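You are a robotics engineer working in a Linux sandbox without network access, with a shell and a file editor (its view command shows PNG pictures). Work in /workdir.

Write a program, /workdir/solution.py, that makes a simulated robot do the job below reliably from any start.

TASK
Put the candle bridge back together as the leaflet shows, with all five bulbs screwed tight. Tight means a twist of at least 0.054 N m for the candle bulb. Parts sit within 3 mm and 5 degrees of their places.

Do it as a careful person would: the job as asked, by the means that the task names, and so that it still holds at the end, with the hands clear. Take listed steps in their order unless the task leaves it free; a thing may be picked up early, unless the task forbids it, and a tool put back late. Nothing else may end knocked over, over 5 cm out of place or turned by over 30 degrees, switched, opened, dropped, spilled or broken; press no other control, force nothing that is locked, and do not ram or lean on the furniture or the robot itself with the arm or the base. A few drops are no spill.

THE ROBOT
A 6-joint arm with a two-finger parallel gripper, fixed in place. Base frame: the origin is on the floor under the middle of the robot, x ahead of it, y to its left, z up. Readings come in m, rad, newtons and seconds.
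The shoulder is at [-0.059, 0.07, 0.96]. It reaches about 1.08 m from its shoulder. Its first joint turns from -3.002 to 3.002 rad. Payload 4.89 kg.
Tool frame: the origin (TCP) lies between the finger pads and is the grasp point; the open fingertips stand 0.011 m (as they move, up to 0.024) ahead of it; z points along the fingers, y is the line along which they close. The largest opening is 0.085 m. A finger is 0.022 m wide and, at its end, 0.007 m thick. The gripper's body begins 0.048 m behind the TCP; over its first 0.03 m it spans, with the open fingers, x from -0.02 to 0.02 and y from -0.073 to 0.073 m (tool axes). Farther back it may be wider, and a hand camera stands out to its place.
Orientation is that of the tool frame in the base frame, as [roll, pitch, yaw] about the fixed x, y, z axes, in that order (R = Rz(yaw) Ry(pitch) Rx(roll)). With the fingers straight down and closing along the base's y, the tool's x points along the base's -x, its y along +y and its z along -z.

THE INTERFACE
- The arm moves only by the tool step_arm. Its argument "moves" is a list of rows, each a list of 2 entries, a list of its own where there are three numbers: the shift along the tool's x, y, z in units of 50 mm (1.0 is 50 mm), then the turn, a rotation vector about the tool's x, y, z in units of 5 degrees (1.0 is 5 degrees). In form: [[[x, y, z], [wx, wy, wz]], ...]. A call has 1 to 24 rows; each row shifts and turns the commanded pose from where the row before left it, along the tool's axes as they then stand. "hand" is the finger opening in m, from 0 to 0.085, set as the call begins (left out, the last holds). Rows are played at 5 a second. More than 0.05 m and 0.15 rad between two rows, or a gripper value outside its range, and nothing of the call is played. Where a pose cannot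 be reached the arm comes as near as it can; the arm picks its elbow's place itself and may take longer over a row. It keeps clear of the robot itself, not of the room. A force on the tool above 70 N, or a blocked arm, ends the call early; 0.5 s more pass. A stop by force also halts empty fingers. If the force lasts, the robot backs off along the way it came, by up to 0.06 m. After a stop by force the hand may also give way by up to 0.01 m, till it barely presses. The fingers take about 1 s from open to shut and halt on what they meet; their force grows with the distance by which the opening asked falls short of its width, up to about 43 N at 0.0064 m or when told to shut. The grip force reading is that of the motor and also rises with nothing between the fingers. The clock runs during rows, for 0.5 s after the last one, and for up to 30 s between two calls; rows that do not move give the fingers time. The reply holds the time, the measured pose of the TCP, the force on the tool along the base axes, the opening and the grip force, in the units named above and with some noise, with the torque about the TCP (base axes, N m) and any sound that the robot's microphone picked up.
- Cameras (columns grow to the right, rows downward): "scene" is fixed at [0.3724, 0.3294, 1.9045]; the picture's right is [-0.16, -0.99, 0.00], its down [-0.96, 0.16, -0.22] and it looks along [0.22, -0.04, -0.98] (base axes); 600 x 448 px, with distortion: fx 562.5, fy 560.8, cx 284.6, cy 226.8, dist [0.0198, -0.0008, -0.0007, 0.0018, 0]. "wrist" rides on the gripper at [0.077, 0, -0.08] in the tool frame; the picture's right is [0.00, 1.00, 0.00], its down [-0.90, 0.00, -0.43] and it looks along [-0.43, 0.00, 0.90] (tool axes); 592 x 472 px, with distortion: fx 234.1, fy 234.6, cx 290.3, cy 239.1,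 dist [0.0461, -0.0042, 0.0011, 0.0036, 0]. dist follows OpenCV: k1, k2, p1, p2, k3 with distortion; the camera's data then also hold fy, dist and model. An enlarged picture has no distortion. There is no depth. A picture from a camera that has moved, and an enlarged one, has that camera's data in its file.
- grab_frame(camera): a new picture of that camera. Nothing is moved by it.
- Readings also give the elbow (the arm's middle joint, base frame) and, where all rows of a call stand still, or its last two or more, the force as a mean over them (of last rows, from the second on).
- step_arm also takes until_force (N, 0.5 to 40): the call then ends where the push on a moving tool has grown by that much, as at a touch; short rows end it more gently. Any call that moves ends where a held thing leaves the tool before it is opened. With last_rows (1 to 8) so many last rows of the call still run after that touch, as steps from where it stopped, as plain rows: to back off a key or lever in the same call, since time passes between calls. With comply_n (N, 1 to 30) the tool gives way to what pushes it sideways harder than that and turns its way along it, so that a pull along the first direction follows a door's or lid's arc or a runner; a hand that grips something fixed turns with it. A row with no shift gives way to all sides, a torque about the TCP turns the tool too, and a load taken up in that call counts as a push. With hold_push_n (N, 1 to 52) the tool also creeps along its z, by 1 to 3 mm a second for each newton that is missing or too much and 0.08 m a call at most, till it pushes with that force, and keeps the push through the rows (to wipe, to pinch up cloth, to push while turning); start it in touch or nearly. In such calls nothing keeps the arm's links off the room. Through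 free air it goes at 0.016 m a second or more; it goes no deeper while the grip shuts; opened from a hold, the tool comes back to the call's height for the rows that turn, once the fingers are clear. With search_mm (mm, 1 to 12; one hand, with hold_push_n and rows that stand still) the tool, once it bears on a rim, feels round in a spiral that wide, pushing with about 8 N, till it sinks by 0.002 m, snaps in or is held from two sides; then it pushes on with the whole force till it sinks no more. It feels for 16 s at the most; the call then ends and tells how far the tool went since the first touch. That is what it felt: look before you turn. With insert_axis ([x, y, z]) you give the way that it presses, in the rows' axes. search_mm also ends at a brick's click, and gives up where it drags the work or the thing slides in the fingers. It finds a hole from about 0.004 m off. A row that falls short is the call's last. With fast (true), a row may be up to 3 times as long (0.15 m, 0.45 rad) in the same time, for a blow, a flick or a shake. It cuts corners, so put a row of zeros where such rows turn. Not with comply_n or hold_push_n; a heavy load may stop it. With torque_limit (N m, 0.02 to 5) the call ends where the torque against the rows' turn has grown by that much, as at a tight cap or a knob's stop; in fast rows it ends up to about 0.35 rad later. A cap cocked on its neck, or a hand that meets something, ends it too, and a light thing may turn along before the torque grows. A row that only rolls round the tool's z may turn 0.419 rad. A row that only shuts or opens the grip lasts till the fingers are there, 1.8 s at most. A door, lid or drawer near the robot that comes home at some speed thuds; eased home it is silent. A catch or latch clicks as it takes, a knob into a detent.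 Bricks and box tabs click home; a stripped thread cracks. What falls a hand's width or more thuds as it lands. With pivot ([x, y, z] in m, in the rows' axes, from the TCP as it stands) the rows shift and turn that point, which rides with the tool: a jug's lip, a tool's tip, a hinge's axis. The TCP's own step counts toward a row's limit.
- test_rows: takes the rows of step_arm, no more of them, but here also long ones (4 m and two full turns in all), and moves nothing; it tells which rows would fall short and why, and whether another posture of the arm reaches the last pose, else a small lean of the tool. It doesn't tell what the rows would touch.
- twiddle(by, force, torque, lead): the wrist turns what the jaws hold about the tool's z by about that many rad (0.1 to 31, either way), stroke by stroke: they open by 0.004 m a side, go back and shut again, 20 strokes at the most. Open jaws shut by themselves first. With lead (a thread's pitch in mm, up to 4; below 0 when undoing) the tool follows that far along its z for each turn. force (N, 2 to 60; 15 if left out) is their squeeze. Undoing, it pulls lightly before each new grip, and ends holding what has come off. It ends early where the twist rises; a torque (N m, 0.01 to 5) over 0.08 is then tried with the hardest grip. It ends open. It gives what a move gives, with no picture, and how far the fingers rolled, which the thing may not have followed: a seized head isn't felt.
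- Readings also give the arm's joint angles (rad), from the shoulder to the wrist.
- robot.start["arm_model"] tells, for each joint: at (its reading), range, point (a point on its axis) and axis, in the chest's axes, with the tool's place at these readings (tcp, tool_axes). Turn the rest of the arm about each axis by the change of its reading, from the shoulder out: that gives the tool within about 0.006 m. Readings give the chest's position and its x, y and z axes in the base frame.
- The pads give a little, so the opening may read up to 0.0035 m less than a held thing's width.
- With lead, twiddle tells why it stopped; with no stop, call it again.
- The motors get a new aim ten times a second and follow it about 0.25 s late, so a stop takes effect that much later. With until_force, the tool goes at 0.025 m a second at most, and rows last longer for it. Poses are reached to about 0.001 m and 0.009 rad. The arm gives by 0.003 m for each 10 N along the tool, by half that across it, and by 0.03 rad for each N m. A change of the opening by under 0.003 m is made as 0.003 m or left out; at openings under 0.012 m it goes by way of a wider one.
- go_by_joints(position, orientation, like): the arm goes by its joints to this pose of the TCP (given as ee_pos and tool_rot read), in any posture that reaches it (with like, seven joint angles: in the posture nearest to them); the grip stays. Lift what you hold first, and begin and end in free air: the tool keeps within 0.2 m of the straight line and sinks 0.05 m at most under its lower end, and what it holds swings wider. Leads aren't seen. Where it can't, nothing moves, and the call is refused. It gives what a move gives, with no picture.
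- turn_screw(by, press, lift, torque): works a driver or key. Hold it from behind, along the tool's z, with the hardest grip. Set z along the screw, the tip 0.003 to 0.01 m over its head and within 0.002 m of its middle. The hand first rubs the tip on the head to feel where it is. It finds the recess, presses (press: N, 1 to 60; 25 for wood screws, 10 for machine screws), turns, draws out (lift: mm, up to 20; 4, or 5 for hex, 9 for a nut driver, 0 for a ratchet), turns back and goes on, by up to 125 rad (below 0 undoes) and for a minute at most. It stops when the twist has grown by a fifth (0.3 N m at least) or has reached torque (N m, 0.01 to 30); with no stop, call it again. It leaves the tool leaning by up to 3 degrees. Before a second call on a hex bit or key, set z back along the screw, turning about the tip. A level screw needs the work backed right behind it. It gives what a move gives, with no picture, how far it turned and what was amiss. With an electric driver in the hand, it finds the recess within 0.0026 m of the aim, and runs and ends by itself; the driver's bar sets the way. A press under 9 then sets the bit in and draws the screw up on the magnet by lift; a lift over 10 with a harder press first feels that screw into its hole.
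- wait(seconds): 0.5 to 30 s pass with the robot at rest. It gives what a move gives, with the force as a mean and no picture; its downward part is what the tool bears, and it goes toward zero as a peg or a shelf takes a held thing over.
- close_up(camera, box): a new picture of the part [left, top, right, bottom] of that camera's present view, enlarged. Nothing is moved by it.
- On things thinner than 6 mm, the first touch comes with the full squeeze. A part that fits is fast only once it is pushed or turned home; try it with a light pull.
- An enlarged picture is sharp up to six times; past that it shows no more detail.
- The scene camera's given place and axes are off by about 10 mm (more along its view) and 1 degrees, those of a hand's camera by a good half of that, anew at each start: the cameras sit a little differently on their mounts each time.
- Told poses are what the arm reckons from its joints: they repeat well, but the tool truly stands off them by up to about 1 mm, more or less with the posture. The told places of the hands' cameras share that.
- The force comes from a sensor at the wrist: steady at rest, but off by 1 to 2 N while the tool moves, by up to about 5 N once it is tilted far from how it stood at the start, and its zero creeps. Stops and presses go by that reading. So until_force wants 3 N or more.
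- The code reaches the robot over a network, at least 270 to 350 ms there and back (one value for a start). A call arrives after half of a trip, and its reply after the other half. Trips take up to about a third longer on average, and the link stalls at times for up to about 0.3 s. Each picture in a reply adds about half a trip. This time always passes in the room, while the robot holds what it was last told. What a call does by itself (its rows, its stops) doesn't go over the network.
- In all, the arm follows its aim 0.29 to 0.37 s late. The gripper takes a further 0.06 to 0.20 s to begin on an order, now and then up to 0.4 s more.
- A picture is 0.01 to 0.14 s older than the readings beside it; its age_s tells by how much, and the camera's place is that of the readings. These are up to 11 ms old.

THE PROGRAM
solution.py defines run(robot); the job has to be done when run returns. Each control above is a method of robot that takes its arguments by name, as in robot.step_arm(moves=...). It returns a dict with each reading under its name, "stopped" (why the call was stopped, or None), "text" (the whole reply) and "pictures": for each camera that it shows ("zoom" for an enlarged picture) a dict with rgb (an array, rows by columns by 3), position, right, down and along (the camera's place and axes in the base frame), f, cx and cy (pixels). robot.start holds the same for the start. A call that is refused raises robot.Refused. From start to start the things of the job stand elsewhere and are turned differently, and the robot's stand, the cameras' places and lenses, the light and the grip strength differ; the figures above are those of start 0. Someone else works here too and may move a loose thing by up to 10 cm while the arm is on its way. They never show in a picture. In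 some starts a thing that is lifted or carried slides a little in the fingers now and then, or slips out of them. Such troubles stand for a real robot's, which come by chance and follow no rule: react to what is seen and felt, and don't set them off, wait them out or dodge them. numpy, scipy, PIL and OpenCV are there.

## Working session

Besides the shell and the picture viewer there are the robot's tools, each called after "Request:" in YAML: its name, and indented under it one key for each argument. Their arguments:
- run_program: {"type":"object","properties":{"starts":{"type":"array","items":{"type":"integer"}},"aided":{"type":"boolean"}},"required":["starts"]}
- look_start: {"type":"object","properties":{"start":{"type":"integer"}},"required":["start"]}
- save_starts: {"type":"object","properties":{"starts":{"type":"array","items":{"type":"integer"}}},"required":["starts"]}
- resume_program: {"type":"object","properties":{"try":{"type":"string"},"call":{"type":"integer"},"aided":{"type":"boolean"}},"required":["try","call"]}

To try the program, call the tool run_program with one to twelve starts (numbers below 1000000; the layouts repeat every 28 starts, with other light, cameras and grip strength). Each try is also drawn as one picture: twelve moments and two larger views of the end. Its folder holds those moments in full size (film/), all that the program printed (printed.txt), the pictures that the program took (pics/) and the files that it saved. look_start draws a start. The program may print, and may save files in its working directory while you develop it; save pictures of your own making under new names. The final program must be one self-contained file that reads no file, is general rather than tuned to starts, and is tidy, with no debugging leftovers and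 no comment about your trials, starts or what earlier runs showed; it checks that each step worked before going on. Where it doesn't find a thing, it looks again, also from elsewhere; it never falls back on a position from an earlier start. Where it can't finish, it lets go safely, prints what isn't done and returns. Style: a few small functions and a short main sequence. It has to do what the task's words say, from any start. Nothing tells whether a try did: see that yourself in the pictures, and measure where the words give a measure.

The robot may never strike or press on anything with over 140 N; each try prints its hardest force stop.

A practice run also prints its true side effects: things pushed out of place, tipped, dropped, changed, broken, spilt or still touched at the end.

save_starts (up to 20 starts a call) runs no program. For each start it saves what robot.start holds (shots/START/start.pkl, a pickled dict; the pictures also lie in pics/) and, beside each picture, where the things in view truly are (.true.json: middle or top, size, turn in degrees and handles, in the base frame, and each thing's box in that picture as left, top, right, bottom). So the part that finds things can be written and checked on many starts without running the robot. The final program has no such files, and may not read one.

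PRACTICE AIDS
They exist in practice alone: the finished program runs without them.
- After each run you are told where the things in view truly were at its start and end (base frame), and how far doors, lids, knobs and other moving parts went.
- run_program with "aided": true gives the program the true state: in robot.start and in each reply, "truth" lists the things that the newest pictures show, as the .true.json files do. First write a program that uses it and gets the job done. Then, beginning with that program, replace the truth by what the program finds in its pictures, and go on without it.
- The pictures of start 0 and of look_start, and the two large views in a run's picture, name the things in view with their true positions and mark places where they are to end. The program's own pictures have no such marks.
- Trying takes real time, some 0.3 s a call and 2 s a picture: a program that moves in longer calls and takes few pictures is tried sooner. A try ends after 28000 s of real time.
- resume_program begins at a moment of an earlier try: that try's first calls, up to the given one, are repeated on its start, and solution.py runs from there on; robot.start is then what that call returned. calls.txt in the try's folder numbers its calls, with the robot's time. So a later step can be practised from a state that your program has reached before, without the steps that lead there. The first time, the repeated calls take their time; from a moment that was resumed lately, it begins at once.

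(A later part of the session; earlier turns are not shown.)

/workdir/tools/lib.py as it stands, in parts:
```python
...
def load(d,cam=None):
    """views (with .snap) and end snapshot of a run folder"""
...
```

Request:
run_program:
  starts: [1028,1029,1030,1031,1032,1033,1034,1035,1036,1037,1038,1039]

```text
start 1028: the program ran to its end; ended at 2214 s after 614 calls; force stops 0; side effects: none; picture: runs/061_start1028/film.png
truly, at the start (base frame, m): candle bridge middle [0.23, 0.645, 0.821], turned 180.0 degrees; drip ring middle [0.661, 0.748, 0.746], turned 15.0 degrees; candle sleeve middle [0.434, 0.772, 0.782], turned -157.0 degrees; drip ring middle [0.243, 0.864, 0.746], turned 11.0 degrees; candle sleeve middle [0.654, 0.554, 0.77], turned 138.0 degrees; drip ring middle [0.435, 0.541, 0.758], turned 147.0 degrees; candle sleeve middle [0.441, 0.882, 0.77], turned -67.0 degrees; drip ring middle [0.342, 0.797, 0.746], turned -41.0 degrees; candle sleeve middle [0.38, 0.505, 0.77], turned -89.0 degrees; drip ring middle [0.251, 0.525, 0.746], turned 67.0 degrees; candle sleeve middle [0.609, 0.531, 0.77], turned -127.0 degrees; fir tree middle [-0.085, 0.878, 0.777], turned -57.0 degrees; toadstool middle [0.27, 0.799, 0.768], turned 135.0 degrees; fir tree middle [-0.158, 0.59, 0.755], turned 4.0 degrees; candle bulb middle [0.029, 0.594, 0.748], turned 83.0 degrees; candle bulb middle [-0.116, 0.547, 0.748], turned 5.0 degrees
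truly, at the end (base frame, m): candle bridge middle [0.228, 0.644, 0.821], turned 180.0 degrees; drip ring middle [0.229, 0.614, 0.845], turned 17.0 degrees; candle sleeve middle [0.088, 0.614, 0.819], turned -153.0 degrees; drip ring middle [0.299, 0.614, 0.818], turned 68.0 degrees; candle sleeve middle [0.229, 0.614, 0.873], turned 151.0 degrees; drip ring middle [0.159, 0.614, 0.818], turned -144.0 degrees; candle sleeve middle [0.369, 0.614, 0.819], turned 29.0 degrees; drip ring middle [0.088, 0.614, 0.791], turned -41.0 degrees; candle sleeve middle [0.298, 0.615, 0.846], turned -87.0 degrees; drip ring middle [0.369, 0.614, 0.791], turned 21.0 degrees; candle sleeve middle [0.159, 0.614, 0.846], turned -98.0 degrees; fir tree middle [0.333, 0.676, 0.785], turned 37.0 degrees; toadstool middle [0.228, 0.676, 0.776], turned 80.0 degrees; fir tree middle [0.123, 0.676, 0.785], turned -154.0 degrees; candle bulb middle [0.228, 0.614, 0.918], turned -17.0 degrees; candle bulb middle [0.298, 0.614, 0.891], turned -103.0 degrees
candle bulb at +0 mm: the fingers did not get hold of the candle bulb
the candle bridge is together and its bulbs are tight

start 1029: the program ran to its end; ended at 1613 s after 437 calls; force stops 0; side effects: none; picture: runs/061_start1029/film.png
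truly, at the start (base frame, m): candle bridge middle [0.555, 0.23, 0.821], turned -90.0 degrees; drip ring middle [0.36, 0.345, 0.746], turned 150.0 degrees; candle sleeve middle [0.425, 0.377, 0.77], turned 56.0 degrees; drip ring middle [0.368, 0.607, 0.754], turned -161.0 degrees; candle sleeve middle [0.623, 0.479, 0.782], turned 128.0 degrees; drip ring middle [0.439, 0.264, 0.746], turned -47.0 degrees; candle sleeve middle [0.682, 0.306, 0.77], turned 129.0 degrees; drip ring middle [0.711, 0.528, 0.746], turned -149.0 degrees; candle sleeve middle [0.684, 0.403, 0.77], turned 8.0 degrees; drip ring middle [0.73, 0.632, 0.746], turned 179.0 degrees; candle sleeve middle [0.642, 0.396, 0.77], turned 79.0 degrees; fir tree middle [0.426, 0.075, 0.777], turned -130.0 degrees; toadstool middle [0.353, 0.072, 0.768], turned 121.0 degrees; fir tree middle [0.728, -0.152, 0.777], turned -99.0 degrees; candle bulb middle [0.451, -0.02, 0.777], turned -111.0 degrees; candle bulb middle [0.314, 0.175, 0.748], turned -126.0 degrees
truly, at the end (base frame, m): candle bridge middle [0.555, 0.228, 0.821], turned -90.0 degrees; drip ring middle [0.584, 0.368, 0.791], turned 121.0 degrees; candle sleeve middle [0.585, 0.088, 0.819], turned 56.0 degrees; drip ring middle [0.585, 0.228, 0.845], turned -156.0 degrees; candle sleeve middle [0.585, 0.299, 0.846], turned 127.0 degrees; drip ring middle [0.585, 0.159, 0.818], turned 12.0 degrees; candle sleeve middle [0.585, 0.368, 0.819], turned 131.0 degrees; drip ring middle [0.586, 0.089, 0.791], turned -180.0 degrees; candle sleeve middle [0.585, 0.158, 0.846], turned 12.0 degrees; drip ring middle [0.585, 0.298, 0.818], turned 175.0 degrees; candle sleeve middle [0.585, 0.229, 0.873], turned 81.0 degrees; fir tree middle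 [0.523, 0.123, 0.785], turned 16.0 degrees; toadstool middle [0.523, 0.228, 0.776], turned -93.0 degrees; fir tree middle [0.522, 0.333, 0.785], turned 30.0 degrees; candle bulb middle [0.584, 0.368, 0.864], turned -131.0 degrees; candle bulb middle [0.585, 0.158, 0.891], turned -80.0 degrees
the candle bridge is together and its bulbs are tight

start 1030: the program ran to its end; ended at 1681 s after 456 calls; force stops 0; side effects: none; picture: runs/061_start1030/film.png
truly, at the start (base frame, m): candle bridge middle [0.655, 0.23, 0.821], turned -90.0 degrees; drip ring middle [0.53, 0.202, 0.746], turned 155.0 degrees; candle sleeve middle [0.632, 0.657, 0.77], turned -79.0 degrees; drip ring middle [0.785, 0.366, 0.746], turned 85.0 degrees; candle sleeve middle [0.616, 0.611, 0.77], turned 140.0 degrees; drip ring middle [0.819, 0.44, 0.746], turned -93.0 degrees; candle sleeve middle [0.443, 0.512, 0.77], turned 33.0 degrees; drip ring middle [0.649, 0.447, 0.758], turned -123.0 degrees; candle sleeve middle [0.517, 0.343, 0.77], turned 90.0 degrees; drip ring middle [0.5, 0.603, 0.754], turned 166.0 degrees; candle sleeve middle [0.459, 0.409, 0.77], turned 82.0 degrees; fir tree middle [0.45, 0.1, 0.777], turned 125.0 degrees; toadstool middle [0.766, 0.147, 0.768], turned -155.0 degrees; fir tree middle [0.507, 0.123, 0.777], turned 173.0 degrees; candle bulb middle [0.756, 0.056, 0.748], turned -149.0 degrees; candle bulb middle [0.455, 0.022, 0.748], turned 24.0 degrees
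truly, at the end (base frame, m): candle bridge middle [0.655, 0.23, 0.821], turned -90.0 degrees; drip ring middle [0.686, 0.369, 0.791], turned 142.0 degrees; candle sleeve middle [0.686, 0.16, 0.846], turned -96.0 degrees; drip ring middle [0.686, 0.23, 0.845], turned 71.0 degrees; candle sleeve middle [0.685, 0.229, 0.873], turned 135.0 degrees; drip ring middle [0.685, 0.09, 0.791], turned -132.0 degrees; candle sleeve middle [0.686, 0.299, 0.846], turned 30.0 degrees; drip ring middle [0.685, 0.16, 0.818], turned 168.0 degrees; candle sleeve middle [0.686, 0.369, 0.819], turned 91.0 degrees; drip ring middle [0.686, 0.3, 0.818], turned -15.0 degrees; candle sleeve middle [0.685, 0.09, 0.819], turned 80.0 degrees; fir tree middle [0.624, 0.335, 0.785], turned -97.0 degrees; toadstool middle [0.623, 0.23, 0.776], turned -37.0 degrees; fir tree middle [0.623, 0.125, 0.785], turned -109.0 degrees; candle bulb middle [0.686, 0.3, 0.891], turned -145.0 degrees; candle bulb middle [0.685, 0.09, 0.864], turned -150.0 degrees
drip ring at +140 mm: the fingers did not get hold of the drip ring
the candle bridge is together and its bulbs are tight

start 1031: the program ran to its end; ended at 1707 s after 448 calls; force stops 0; side effects: none; picture: runs/061_start1031/film.png
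truly, at the start (base frame, m): candle bridge middle [0.512, 0.277, 0.821], turned 73.0 degrees; drip ring middle [0.674, 0.712, 0.746], turned 141.0 degrees; candle sleeve middle [0.462, 0.69, 0.749], turned -7.0 degrees; drip ring middle [0.46, 0.522, 0.758], turned 159.0 degrees; candle sleeve middle [0.655, 0.643, 0.782], turned 150.0 degrees; drip ring middle [0.396, 0.516, 0.75], turned 18.0 degrees; candle sleeve middle [0.736, 0.54, 0.77], turned -157.0 degrees; drip ring middle [0.765, 0.456, 0.746], turned 130.0 degrees; candle sleeve middle [0.638, 0.498, 0.782], turned 163.0 degrees; drip ring middle [0.83, 0.61, 0.746], turned -141.0 degrees; candle sleeve middle [0.727, 0.359, 0.77], turned -116.0 degrees; fir tree middle [0.383, 0.047, 0.777], turned -95.0 degrees; toadstool middle [0.713, 0.144, 0.768], turned -133.0 degrees; fir tree middle [0.391, -0.012, 0.777], turned -10.0 degrees; candle bulb middle [0.501, 0.079, 0.748], turned -16.0 degrees; candle bulb middle [0.722, -0.023, 0.748], turned 148.0 degrees
truly, at the end (base frame, m): candle bridge middle [0.51, 0.277, 0.821], turned 73.0 degrees; drip ring middle [0.522, 0.419, 0.791], turned 141.0 degrees; candle sleeve middle [0.482, 0.286, 0.873], turned 25.0 degrees; drip ring middle [0.502, 0.352, 0.818], turned -126.0 degrees; candle sleeve middle [0.502, 0.353, 0.846], turned 149.0 degrees; drip ring middle [0.482, 0.285, 0.845], turned -5.0 degrees; candle sleeve middle [0.442, 0.151, 0.819], turned -159.0 degrees; drip ring middle [0.442, 0.152, 0.791], turned 179.0 degrees; candle sleeve middle [0.523, 0.42, 0.819], turned 164.0 degrees; drip ring middle [0.462, 0.219, 0.818], turned -93.0 degrees; candle sleeve middle [0.462, 0.218, 0.846], turned -111.0 degrees; fir tree middle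 [0.511, 0.167, 0.785], turned -163.0 degrees; toadstool middle [0.541, 0.268, 0.776], turned 10.0 degrees; fir tree middle [0.571, 0.368, 0.785], turned -38.0 degrees; candle bulb middle [0.482, 0.286, 0.918], turned 52.0 degrees; candle bulb middle [0.522, 0.42, 0.864], turned 91.0 degrees
the candle bridge is together and its bulbs are tight

start 1032: the program ran to its end; ended at 1736 s after 466 calls; force stops 0; side effects: none; picture: runs/061_start1032/film.png
truly, at the start (base frame, m): candle bridge middle [0.667, 0.341, 0.821], turned -90.0 degrees; drip ring middle [0.603, 0.748, 0.746], turned 99.0 degrees; candle sleeve middle [0.536, 0.433, 0.77], turned -67.0 degrees; drip ring middle [0.771, 0.461, 0.746], turned -122.0 degrees; candle sleeve middle [0.764, 0.666, 0.77], turned -85.0 degrees; drip ring middle [0.735, 0.739, 0.746], turned 85.0 degrees; candle sleeve middle [0.448, 0.457, 0.77], turned 81.0 degrees; drip ring middle [0.557, 0.489, 0.746], turned 35.0 degrees; candle sleeve middle [0.762, 0.522, 0.77], turned 36.0 degrees; drip ring middle [0.46, 0.576, 0.758], turned 31.0 degrees; candle sleeve middle [0.601, 0.596, 0.782], turned -163.0 degrees; fir tree middle [0.905, 0.083, 0.777], turned 30.0 degrees; toadstool middle [0.452, 0.2, 0.768], turned -174.0 degrees; fir tree middle [0.795, -0.059, 0.777], turned 157.0 degrees; candle bulb middle [0.413, 0.245, 0.748], turned -7.0 degrees; candle bulb middle [0.52, 0.292, 0.748], turned -6.0 degrees
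truly, at the end (base frame, m): candle bridge middle [0.668, 0.343, 0.821], turned -89.0 degrees; drip ring middle [0.696, 0.483, 0.791], turned -2.0 degrees; candle sleeve middle [0.699, 0.273, 0.846], turned -69.0 degrees; drip ring middle [0.699, 0.273, 0.818], turned -140.0 degrees; candle sleeve middle [0.698, 0.413, 0.846], turned -81.0 degrees; drip ring middle [0.7, 0.203, 0.791], turned 140.0 degrees; candle sleeve middle [0.697, 0.483, 0.819], turned 82.0 degrees; drip ring middle [0.698, 0.413, 0.818], turned 25.0 degrees; candle sleeve middle [0.698, 0.343, 0.873], turned 32.0 degrees; drip ring middle [0.698, 0.343, 0.845], turned 32.0 degrees; candle sleeve middle [0.699, 0.203, 0.819], turned -163.0 degrees; fir tree middle [0.635, 0.448, 0.785], turned -33.0 degrees; toadstool middle [0.636, 0.343, 0.776], turned -50.0 degrees; fir tree middle [0.637, 0.237, 0.785], turned -121.0 degrees; candle bulb middle [0.699, 0.203, 0.864], turned 173.0 degrees; candle bulb middle [0.697, 0.483, 0.864], turned 174.0 degrees
toadstool at +0 mm: the fingers did not get hold of the toadstool
the candle bridge is together and its bulbs are tight

start 1033: the program ran to its end; ended at 1700 s after 456 calls; force stops 0; side effects: none; picture: runs/061_start1033/film.png
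truly, at the start (base frame, m): candle bridge middle [0.555, 0.28, 0.821], turned -90.0 degrees; drip ring middle [0.437, 0.238, 0.746], turned -41.0 degrees; candle sleeve middle [0.612, 0.628, 0.782], turned 174.0 degrees; drip ring middle [0.355, 0.276, 0.746], turned 43.0 degrees; candle sleeve middle [0.444, 0.395, 0.77], turned -25.0 degrees; drip ring middle [0.459, 0.749, 0.746], turned -144.0 degrees; candle sleeve middle [0.385, 0.577, 0.782], turned -78.0 degrees; drip ring middle [0.551, 0.691, 0.746], turned -173.0 degrees; candle sleeve middle [0.367, 0.482, 0.77], turned 27.0 degrees; drip ring middle [0.362, 0.408, 0.746], turned -33.0 degrees; candle sleeve middle [0.694, 0.6, 0.77], turned 150.0 degrees; fir tree middle [0.338, 0.036, 0.777], turned 21.0 degrees; toadstool middle [0.341, 0.126, 0.768], turned -21.0 degrees; fir tree middle [0.773, -0.02, 0.777], turned 132.0 degrees; candle bulb middle [0.664, 0.166, 0.748], turned -143.0 degrees; candle bulb middle [0.336, 0.196, 0.748], turned 117.0 degrees
truly, at the end (base frame, m): candle bridge middle [0.555, 0.28, 0.821], turned -90.0 degrees; drip ring middle [0.585, 0.42, 0.791], turned 23.0 degrees; candle sleeve middle [0.585, 0.14, 0.819], turned 174.0 degrees; drip ring middle [0.584, 0.21, 0.818], turned -41.0 degrees; candle sleeve middle [0.585, 0.28, 0.873], turned -20.0 degrees; drip ring middle [0.585, 0.35, 0.818], turned -174.0 degrees; candle sleeve middle [0.584, 0.35, 0.846], turned -81.0 degrees; drip ring middle [0.584, 0.28, 0.845], turned 171.0 degrees; candle sleeve middle [0.585, 0.421, 0.819], turned 29.0 degrees; drip ring middle [0.585, 0.14, 0.791], turned -122.0 degrees; candle sleeve middle [0.585, 0.21, 0.846], turned 146.0 degrees; fir tree middle [0.523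, 0.175, 0.785], turned -170.0 degrees; toadstool middle [0.523, 0.28, 0.776], turned 112.0 degrees; fir tree middle [0.523, 0.385, 0.785], turned -141.0 degrees; candle bulb middle [0.585, 0.35, 0.891], turned 63.0 degrees; candle bulb middle [0.585, 0.42, 0.864], turned -171.0 degrees
drip ring at +140 mm: the fingers did not get hold of the drip ring
the candle bridge is together and its bulbs are tight

start 1034: the program ran to its end; ended at 1737 s after 462 calls; force stops 0; side effects: none; picture: runs/061_start1034/film.png
truly, at the start (base frame, m): candle bridge middle [0.605, 0.13, 0.821], turned -90.0 degrees; drip ring middle [0.769, 0.278, 0.746], turned -14.0 degrees; candle sleeve middle [0.482, 0.532, 0.77], turned -54.0 degrees; drip ring middle [0.641, 0.34, 0.756], turned 58.0 degrees; candle sleeve middle [0.436, 0.297, 0.749], turned 178.0 degrees; drip ring middle [0.711, 0.199, 0.746], turned -130.0 degrees; candle sleeve middle [0.731, 0.469, 0.77], turned 147.0 degrees; drip ring middle [0.454, 0.218, 0.746], turned -24.0 degrees; candle sleeve middle [0.397, 0.477, 0.77], turned -16.0 degrees; drip ring middle [0.367, 0.286, 0.746], turned -19.0 degrees; candle sleeve middle [0.745, 0.52, 0.77], turned 54.0 degrees; fir tree middle [0.437, 0.004, 0.777], turned 134.0 degrees; toadstool middle [0.379, -0.217, 0.768], turned 178.0 degrees; fir tree middle [0.506, 0.131, 0.777], turned -128.0 degrees; candle bulb middle [0.446, -0.066, 0.748], turned -45.0 degrees; candle bulb middle [0.55, -0.068, 0.748], turned -33.0 degrees
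truly, at the end (base frame, m): candle bridge middle [0.606, 0.131, 0.821], turned -90.0 degrees; drip ring middle [0.637, -0.009, 0.791], turned -15.0 degrees; candle sleeve middle [0.637, -0.009, 0.819], turned -50.0 degrees; drip ring middle [0.636, 0.131, 0.845], turned 63.0 degrees; candle sleeve middle [0.636, 0.131, 0.873], turned 27.0 degrees; drip ring middle [0.636, 0.061, 0.818], turned 174.0 degrees; candle sleeve middle [0.636, 0.201, 0.846], turned 151.0 degrees; drip ring middle [0.636, 0.201, 0.818], turned -113.0 degrees; candle sleeve middle [0.635, 0.271, 0.819], turned -13.0 degrees; drip ring middle [0.635, 0.271, 0.791], turned -79.0 degrees; candle sleeve middle [0.636, 0.061, 0.846], turned 52.0 degrees; fir tree middle [0.573, 0.236, 0.785], turned -110.0 degrees; toadstool middle [0.573, 0.13, 0.776], turned 25.0 degrees; fir tree middle [0.574, 0.025, 0.785], turned -64.0 degrees; candle bulb middle [0.636, -0.009, 0.864], turned -129.0 degrees; candle bulb middle [0.636, 0.131, 0.918], turned 118.0 degrees
candle sleeve at +0 mm: the fingers did not get hold of the candle sleeve
the candle bridge is together and its bulbs are tight

start 1035: the program ran to its end; ended at 1749 s after 471 calls; force stops 0; side effects: none; picture: runs/061_start1035/film.png
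truly, at the start (base frame, m): candle bridge middle [0.655, 0.28, 0.821], turned -90.0 degrees; drip ring middle [0.583, 0.722, 0.746], turned -59.0 degrees; candle sleeve middle [0.502, 0.277, 0.77], turned -30.0 degrees; drip ring middle [0.526, 0.344, 0.746], turned 79.0 degrees; candle sleeve middle [0.77, 0.63, 0.77], turned -44.0 degrees; drip ring middle [0.763, 0.412, 0.746], turned -66.0 degrees; candle sleeve middle [0.791, 0.346, 0.77], turned 9.0 degrees; drip ring middle [0.575, 0.527, 0.758], turned -106.0 degrees; candle sleeve middle [0.448, 0.597, 0.77], turned 41.0 degrees; drip ring middle [0.819, 0.512, 0.746], turned 35.0 degrees; candle sleeve middle [0.527, 0.471, 0.77], turned -74.0 degrees; fir tree middle [0.711, -0.101, 0.755], turned 165.0 degrees; toadstool middle [0.522, 0.196, 0.768], turned 93.0 degrees; fir tree middle [0.792, 0.153, 0.777], turned -159.0 degrees; candle bulb middle [0.547, 0.257, 0.748], turned 110.0 degrees; candle bulb middle [0.75, 0.301, 0.748], turned 132.0 degrees
truly, at the end (base frame, m): candle bridge middle [0.655, 0.279, 0.821], turned -90.0 degrees; drip ring middle [0.685, 0.139, 0.791], turned -146.0 degrees; candle sleeve middle [0.685, 0.419, 0.819], turned -35.0 degrees; drip ring middle [0.684, 0.279, 0.845], turned 76.0 degrees; candle sleeve middle [0.685, 0.348, 0.846], turned -46.0 degrees; drip ring middle [0.685, 0.349, 0.818], turned -104.0 degrees; candle sleeve middle [0.684, 0.139, 0.819], turned 14.0 degrees; drip ring middle [0.685, 0.209, 0.818], turned -164.0 degrees; candle sleeve middle [0.685, 0.279, 0.873], turned 38.0 degrees; drip ring middle [0.685, 0.419, 0.791], turned 8.0 degrees; candle sleeve middle [0.685, 0.209, 0.846], turned -79.0 degrees; fir tree middle [0.622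, 0.174, 0.785], turned 173.0 degrees; toadstool middle [0.622, 0.279, 0.776], turned 146.0 degrees; fir tree middle [0.622, 0.384, 0.785], turned -33.0 degrees; candle bulb middle [0.684, 0.139, 0.864], turned -91.0 degrees; candle bulb middle [0.685, 0.349, 0.891], turned 177.0 degrees
drip ring at -140 mm: the fingers did not get hold of the drip ring
the candle bridge is together and its bulbs are tight

start 1036: the program ran to its end; ended at 1713 s after 453 calls; force stops 0; side effects: none; picture: runs/061_start1036/film.png
truly, at the start (base frame, m): candle bridge middle [0.726, 0.238, 0.821], turned -85.0 degrees; drip ring middle [0.851, 0.568, 0.746], turned 28.0 degrees; candle sleeve middle [0.551, 0.391, 0.77], turned -150.0 degrees; drip ring middle [0.552, 0.653, 0.746], turned 87.0 degrees; candle sleeve middle [0.645, 0.502, 0.782], turned -72.0 degrees; drip ring middle [0.843, 0.456, 0.746], turned -101.0 degrees; candle sleeve middle [0.632, 0.648, 0.77], turned -111.0 degrees; drip ring middle [0.814, 0.668, 0.746], turned -153.0 degrees; candle sleeve middle [0.556, 0.448, 0.782], turned -62.0 degrees; drip ring middle [0.765, 0.485, 0.758], turned -90.0 degrees; candle sleeve middle [0.563, 0.325, 0.77], turned -100.0 degrees; fir tree middle [0.582, 0.229, 0.777], turned -32.0 degrees; toadstool middle [0.508, 0.161, 0.768], turned -94.0 degrees; fir tree middle [0.848, 0.117, 0.777], turned 10.0 degrees; candle bulb middle [0.641, -0.155, 0.748], turned -179.0 degrees; candle bulb middle [0.649, 0.134, 0.747], turned 100.0 degrees
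truly, at the end (base frame, m): candle bridge middle [0.726, 0.238, 0.821], turned -85.0 degrees; drip ring middle [0.756, 0.24, 0.845], turned 29.0 degrees; candle sleeve middle [0.756, 0.24, 0.873], turned -154.0 degrees; drip ring middle [0.768, 0.101, 0.791], turned 11.0 degrees; candle sleeve middle [0.75, 0.31, 0.846], turned -70.0 degrees; drip ring middle [0.75, 0.31, 0.818], turned -124.0 degrees; candle sleeve middle [0.761, 0.171, 0.846], turned -110.0 degrees; drip ring middle [0.745, 0.38, 0.791], turned 96.0 degrees; candle sleeve middle [0.767, 0.101, 0.819], turned -60.0 degrees; drip ring middle [0.762, 0.171, 0.818], turned -125.0 degrees; candle sleeve middle [0.745, 0.38, 0.819], turned -100.0 degrees; fir tree middle [0.685, 0.34, 0.785], turned -141.0 degrees; toadstool middle [0.694, 0.235, 0.776], turned 140.0 degrees; fir tree middle [0.703, 0.13, 0.785], turned 111.0 degrees; candle bulb middle [0.762, 0.171, 0.891], turned -110.0 degrees; candle bulb middle [0.768, 0.101, 0.864], turned -50.0 degrees
drip ring at -70 mm: the fingers did not get hold of the drip ring
the candle bridge is together and its bulbs are tight

start 1037: the program ran to its end; ended at 1748 s after 467 calls; force stops 0; side effects: none; picture: runs/061_start1037/film.png
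truly, at the start (base frame, m): candle bridge middle [0.584, 0.247, 0.821], turned -88.0 degrees; drip ring middle [0.554, 0.591, 0.758], turned -42.0 degrees; candle sleeve middle [0.377, 0.459, 0.77], turned 116.0 degrees; drip ring middle [0.688, 0.61, 0.752], turned 127.0 degrees; candle sleeve middle [0.72, 0.528, 0.77], turned -48.0 degrees; drip ring middle [0.709, 0.332, 0.746], turned -135.0 degrees; candle sleeve middle [0.757, 0.498, 0.77], turned 176.0 degrees; drip ring middle [0.456, 0.284, 0.746], turned 47.0 degrees; candle sleeve middle [0.398, 0.36, 0.77], turned 160.0 degrees; drip ring middle [0.446, 0.715, 0.746], turned -123.0 degrees; candle sleeve middle [0.458, 0.658, 0.77], turned 180.0 degrees; fir tree middle [0.459, 0.108, 0.777], turned -110.0 degrees; toadstool middle [0.416, -0.157, 0.754], turned -169.0 degrees; fir tree middle [0.687, 0.239, 0.777], turned 66.0 degrees; candle bulb middle [0.45, 0.2, 0.748], turned -107.0 degrees; candle bulb middle [0.695, -0.118, 0.748], turned 103.0 degrees
truly, at the end (base frame, m): candle bridge middle [0.585, 0.247, 0.821], turned -89.0 degrees; drip ring middle [0.617, 0.178, 0.818], turned -20.0 degrees; candle sleeve middle [0.619, 0.108, 0.819], turned 115.0 degrees; drip ring middle [0.615, 0.248, 0.845], turned 126.0 degrees; candle sleeve middle [0.615, 0.248, 0.873], turned -59.0 degrees; drip ring middle [0.619, 0.108, 0.791], turned -125.0 degrees; candle sleeve middle [0.617, 0.178, 0.846], turned 178.0 degrees; drip ring middle [0.611, 0.388, 0.791], turned 52.0 degrees; candle sleeve middle [0.611, 0.388, 0.819], turned 162.0 degrees; drip ring middle [0.613, 0.318, 0.818], turned -124.0 degrees; candle sleeve middle [0.613, 0.318, 0.846], turned -175.0 degrees; fir tree middle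 [0.55, 0.351, 0.785], turned 35.0 degrees; toadstool middle [0.552, 0.247, 0.776], turned -74.0 degrees; fir tree middle [0.555, 0.141, 0.785], turned -61.0 degrees; candle bulb middle [0.611, 0.388, 0.864], turned 81.0 degrees; candle bulb middle [0.613, 0.318, 0.891], turned 171.0 degrees
candle bulb at -70 mm: the candle bulb is not where it was
candle bulb at +0 mm: no candle bulb is in view
the candle bridge is together and its bulbs are tight

start 1038: the program ran to its end; ended at 1677 s after 465 calls; force stops 0; side effects: none; picture: runs/061_start1038/film.png
truly, at the start (base frame, m): candle bridge middle [0.691, 0.179, 0.821], turned -91.0 degrees; drip ring middle [0.684, 0.642, 0.746], turned 133.0 degrees; candle sleeve middle [0.759, 0.583, 0.77], turned -47.0 degrees; drip ring middle [0.853, 0.462, 0.746], turned 17.0 degrees; candle sleeve middle [0.503, 0.207, 0.77], turned 159.0 degrees; drip ring middle [0.617, 0.403, 0.758], turned -37.0 degrees; candle sleeve middle [0.788, 0.356, 0.77], turned -151.0 degrees; drip ring middle [0.579, 0.236, 0.746], turned -133.0 degrees; candle sleeve middle [0.811, 0.543, 0.77], turned 50.0 degrees; drip ring middle [0.554, 0.316, 0.746], turned 65.0 degrees; candle sleeve middle [0.844, 0.366, 0.77], turned 161.0 degrees; fir tree middle [0.514, 0.063, 0.777], turned 151.0 degrees; toadstool middle [0.828, 0.008, 0.768], turned -22.0 degrees; fir tree middle [0.844, -0.14, 0.777], turned -114.0 degrees; candle bulb middle [0.497, -0.167, 0.748], turned -100.0 degrees; candle bulb middle [0.604, 0.02, 0.748], turned -139.0 degrees
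truly, at the end (base frame, m): candle bridge middle [0.691, 0.179, 0.821], turned -92.0 degrees; drip ring middle [0.723, 0.248, 0.818], turned 110.0 degrees; candle sleeve middle [0.724, 0.248, 0.846], turned -46.0 degrees; drip ring middle [0.717, 0.039, 0.791], turned -19.0 degrees; candle sleeve middle [0.725, 0.318, 0.819], turned 155.0 degrees; drip ring middle [0.721, 0.178, 0.845], turned -36.0 degrees; candle sleeve middle [0.721, 0.178, 0.873], turned -147.0 degrees; drip ring middle [0.719, 0.108, 0.818], turned -131.0 degrees; candle sleeve middle [0.717, 0.038, 0.819], turned 55.0 degrees; drip ring middle [0.725, 0.318, 0.791], turned 117.0 degrees; candle sleeve middle [0.719, 0.108, 0.846], turned 158.0 degrees; fir tree middle [0.662, 0.285, 0.785], turned -142.0 degrees; toadstool middle [0.659, 0.18, 0.776], turned -99.0 degrees; fir tree middle [0.656, 0.075, 0.785], turned 26.0 degrees; candle bulb middle [0.723, 0.248, 0.891], turned 161.0 degrees; candle bulb middle [0.719, 0.108, 0.891], turned 153.0 degrees
candle bulb at -140 mm: the fingers did not get hold of the candle bulb
the candle bridge is together and its bulbs are tight

start 1039: the program ran to its end; ended at 1553 s after 418 calls; force stops 0; side effects: none; picture: runs/061_start1039/film.png
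truly, at the start (base frame, m): candle bridge middle [0.67, 0.206, 0.821], turned -88.0 degrees; drip ring middle [0.547, 0.17, 0.746], turned 114.0 degrees; candle sleeve middle [0.564, 0.292, 0.77], turned -124.0 degrees; drip ring middle [0.46, 0.591, 0.746], turned -142.0 degrees; candle sleeve middle [0.727, 0.626, 0.77], turned 47.0 degrees; drip ring middle [0.809, 0.364, 0.746], turned 129.0 degrees; candle sleeve middle [0.461, 0.531, 0.77], turned -120.0 degrees; drip ring middle [0.5, 0.307, 0.746], turned -6.0 degrees; candle sleeve middle [0.688, 0.641, 0.77], turned 36.0 degrees; drip ring middle [0.808, 0.165, 0.746], turned 81.0 degrees; candle sleeve middle [0.497, 0.48, 0.77], turned -28.0 degrees; fir tree middle [0.696, -0.169, 0.764], turned 63.0 degrees; toadstool middle [0.511, 0.073, 0.768], turned 63.0 degrees; fir tree middle [0.854, 0.084, 0.777], turned 46.0 degrees; candle bulb middle [0.651, -0.163, 0.748], turned -49.0 degrees; candle bulb middle [0.82, -0.146, 0.748], turned 72.0 degrees
truly, at the end (base frame, m): candle bridge middle [0.67, 0.207, 0.821], turned -88.0 degrees; drip ring middle [0.694, 0.348, 0.791], turned 36.0 degrees; candle sleeve middle [0.705, 0.068, 0.819], turned -129.0 degrees; drip ring middle [0.699, 0.208, 0.845], turned -141.0 degrees; candle sleeve middle [0.699, 0.208, 0.873], turned 46.0 degrees; drip ring middle [0.705, 0.068, 0.791], turned 115.0 degrees; candle sleeve middle [0.697, 0.278, 0.846], turned -150.0 degrees; drip ring middle [0.703, 0.138, 0.818], turned -77.0 degrees; candle sleeve middle [0.703, 0.138, 0.846], turned 35.0 degrees; drip ring middle [0.697, 0.278, 0.818], turned 24.0 degrees; candle sleeve middle [0.695, 0.348, 0.819], turned -24.0 degrees; fir tree middle [0.641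, 0.101, 0.785], turned 127.0 degrees; toadstool middle [0.637, 0.206, 0.776], turned -29.0 degrees; fir tree middle [0.634, 0.311, 0.785], turned 159.0 degrees; candle bulb middle [0.7, 0.208, 0.918], turned -174.0 degrees; candle bulb middle [0.702, 0.138, 0.891], turned -170.0 degrees
the candle bridge is together and its bulbs are tight
```

```bash
cd /workdir && cat > /tmp/ends2.py <<'P'
import cv2,glob,os,sys,json,numpy as np
ims=[]
for d in sorted(glob.glob(f'/workdir/runs/{sys.argv[1]}_*')):
    F=sorted(glob.glob(d+'/pics/*_zoom.png'),key=lambda f:int(os.path.basename(f).split('_')[0]))[-4:]
    J=[json.load(open(f[:-4]+'.json')) for f in F]
    high=[f for f,j in zip(F,J) if j['position'][2]>1.04 and j['f']<520] or F
    im=cv2.resize(cv2.imread(high[-2 if len(high)>1 else -1]),(440,350),interpolation=cv2.INTER_AREA)
    cv2.putText(im,d.split('_')[-1],(4,16),0,0.55,(0,255,255),2); ims.append(im)
while len(ims)%4: ims.append(0*ims[0])
cv2.imwrite('/tmp/a.png',np.vstack([np.hstack(ims[i:i+4]) for i in range(0,len(ims),4)]))
P
python3 /tmp/ends2.py 061
```

```text
(no output)
```

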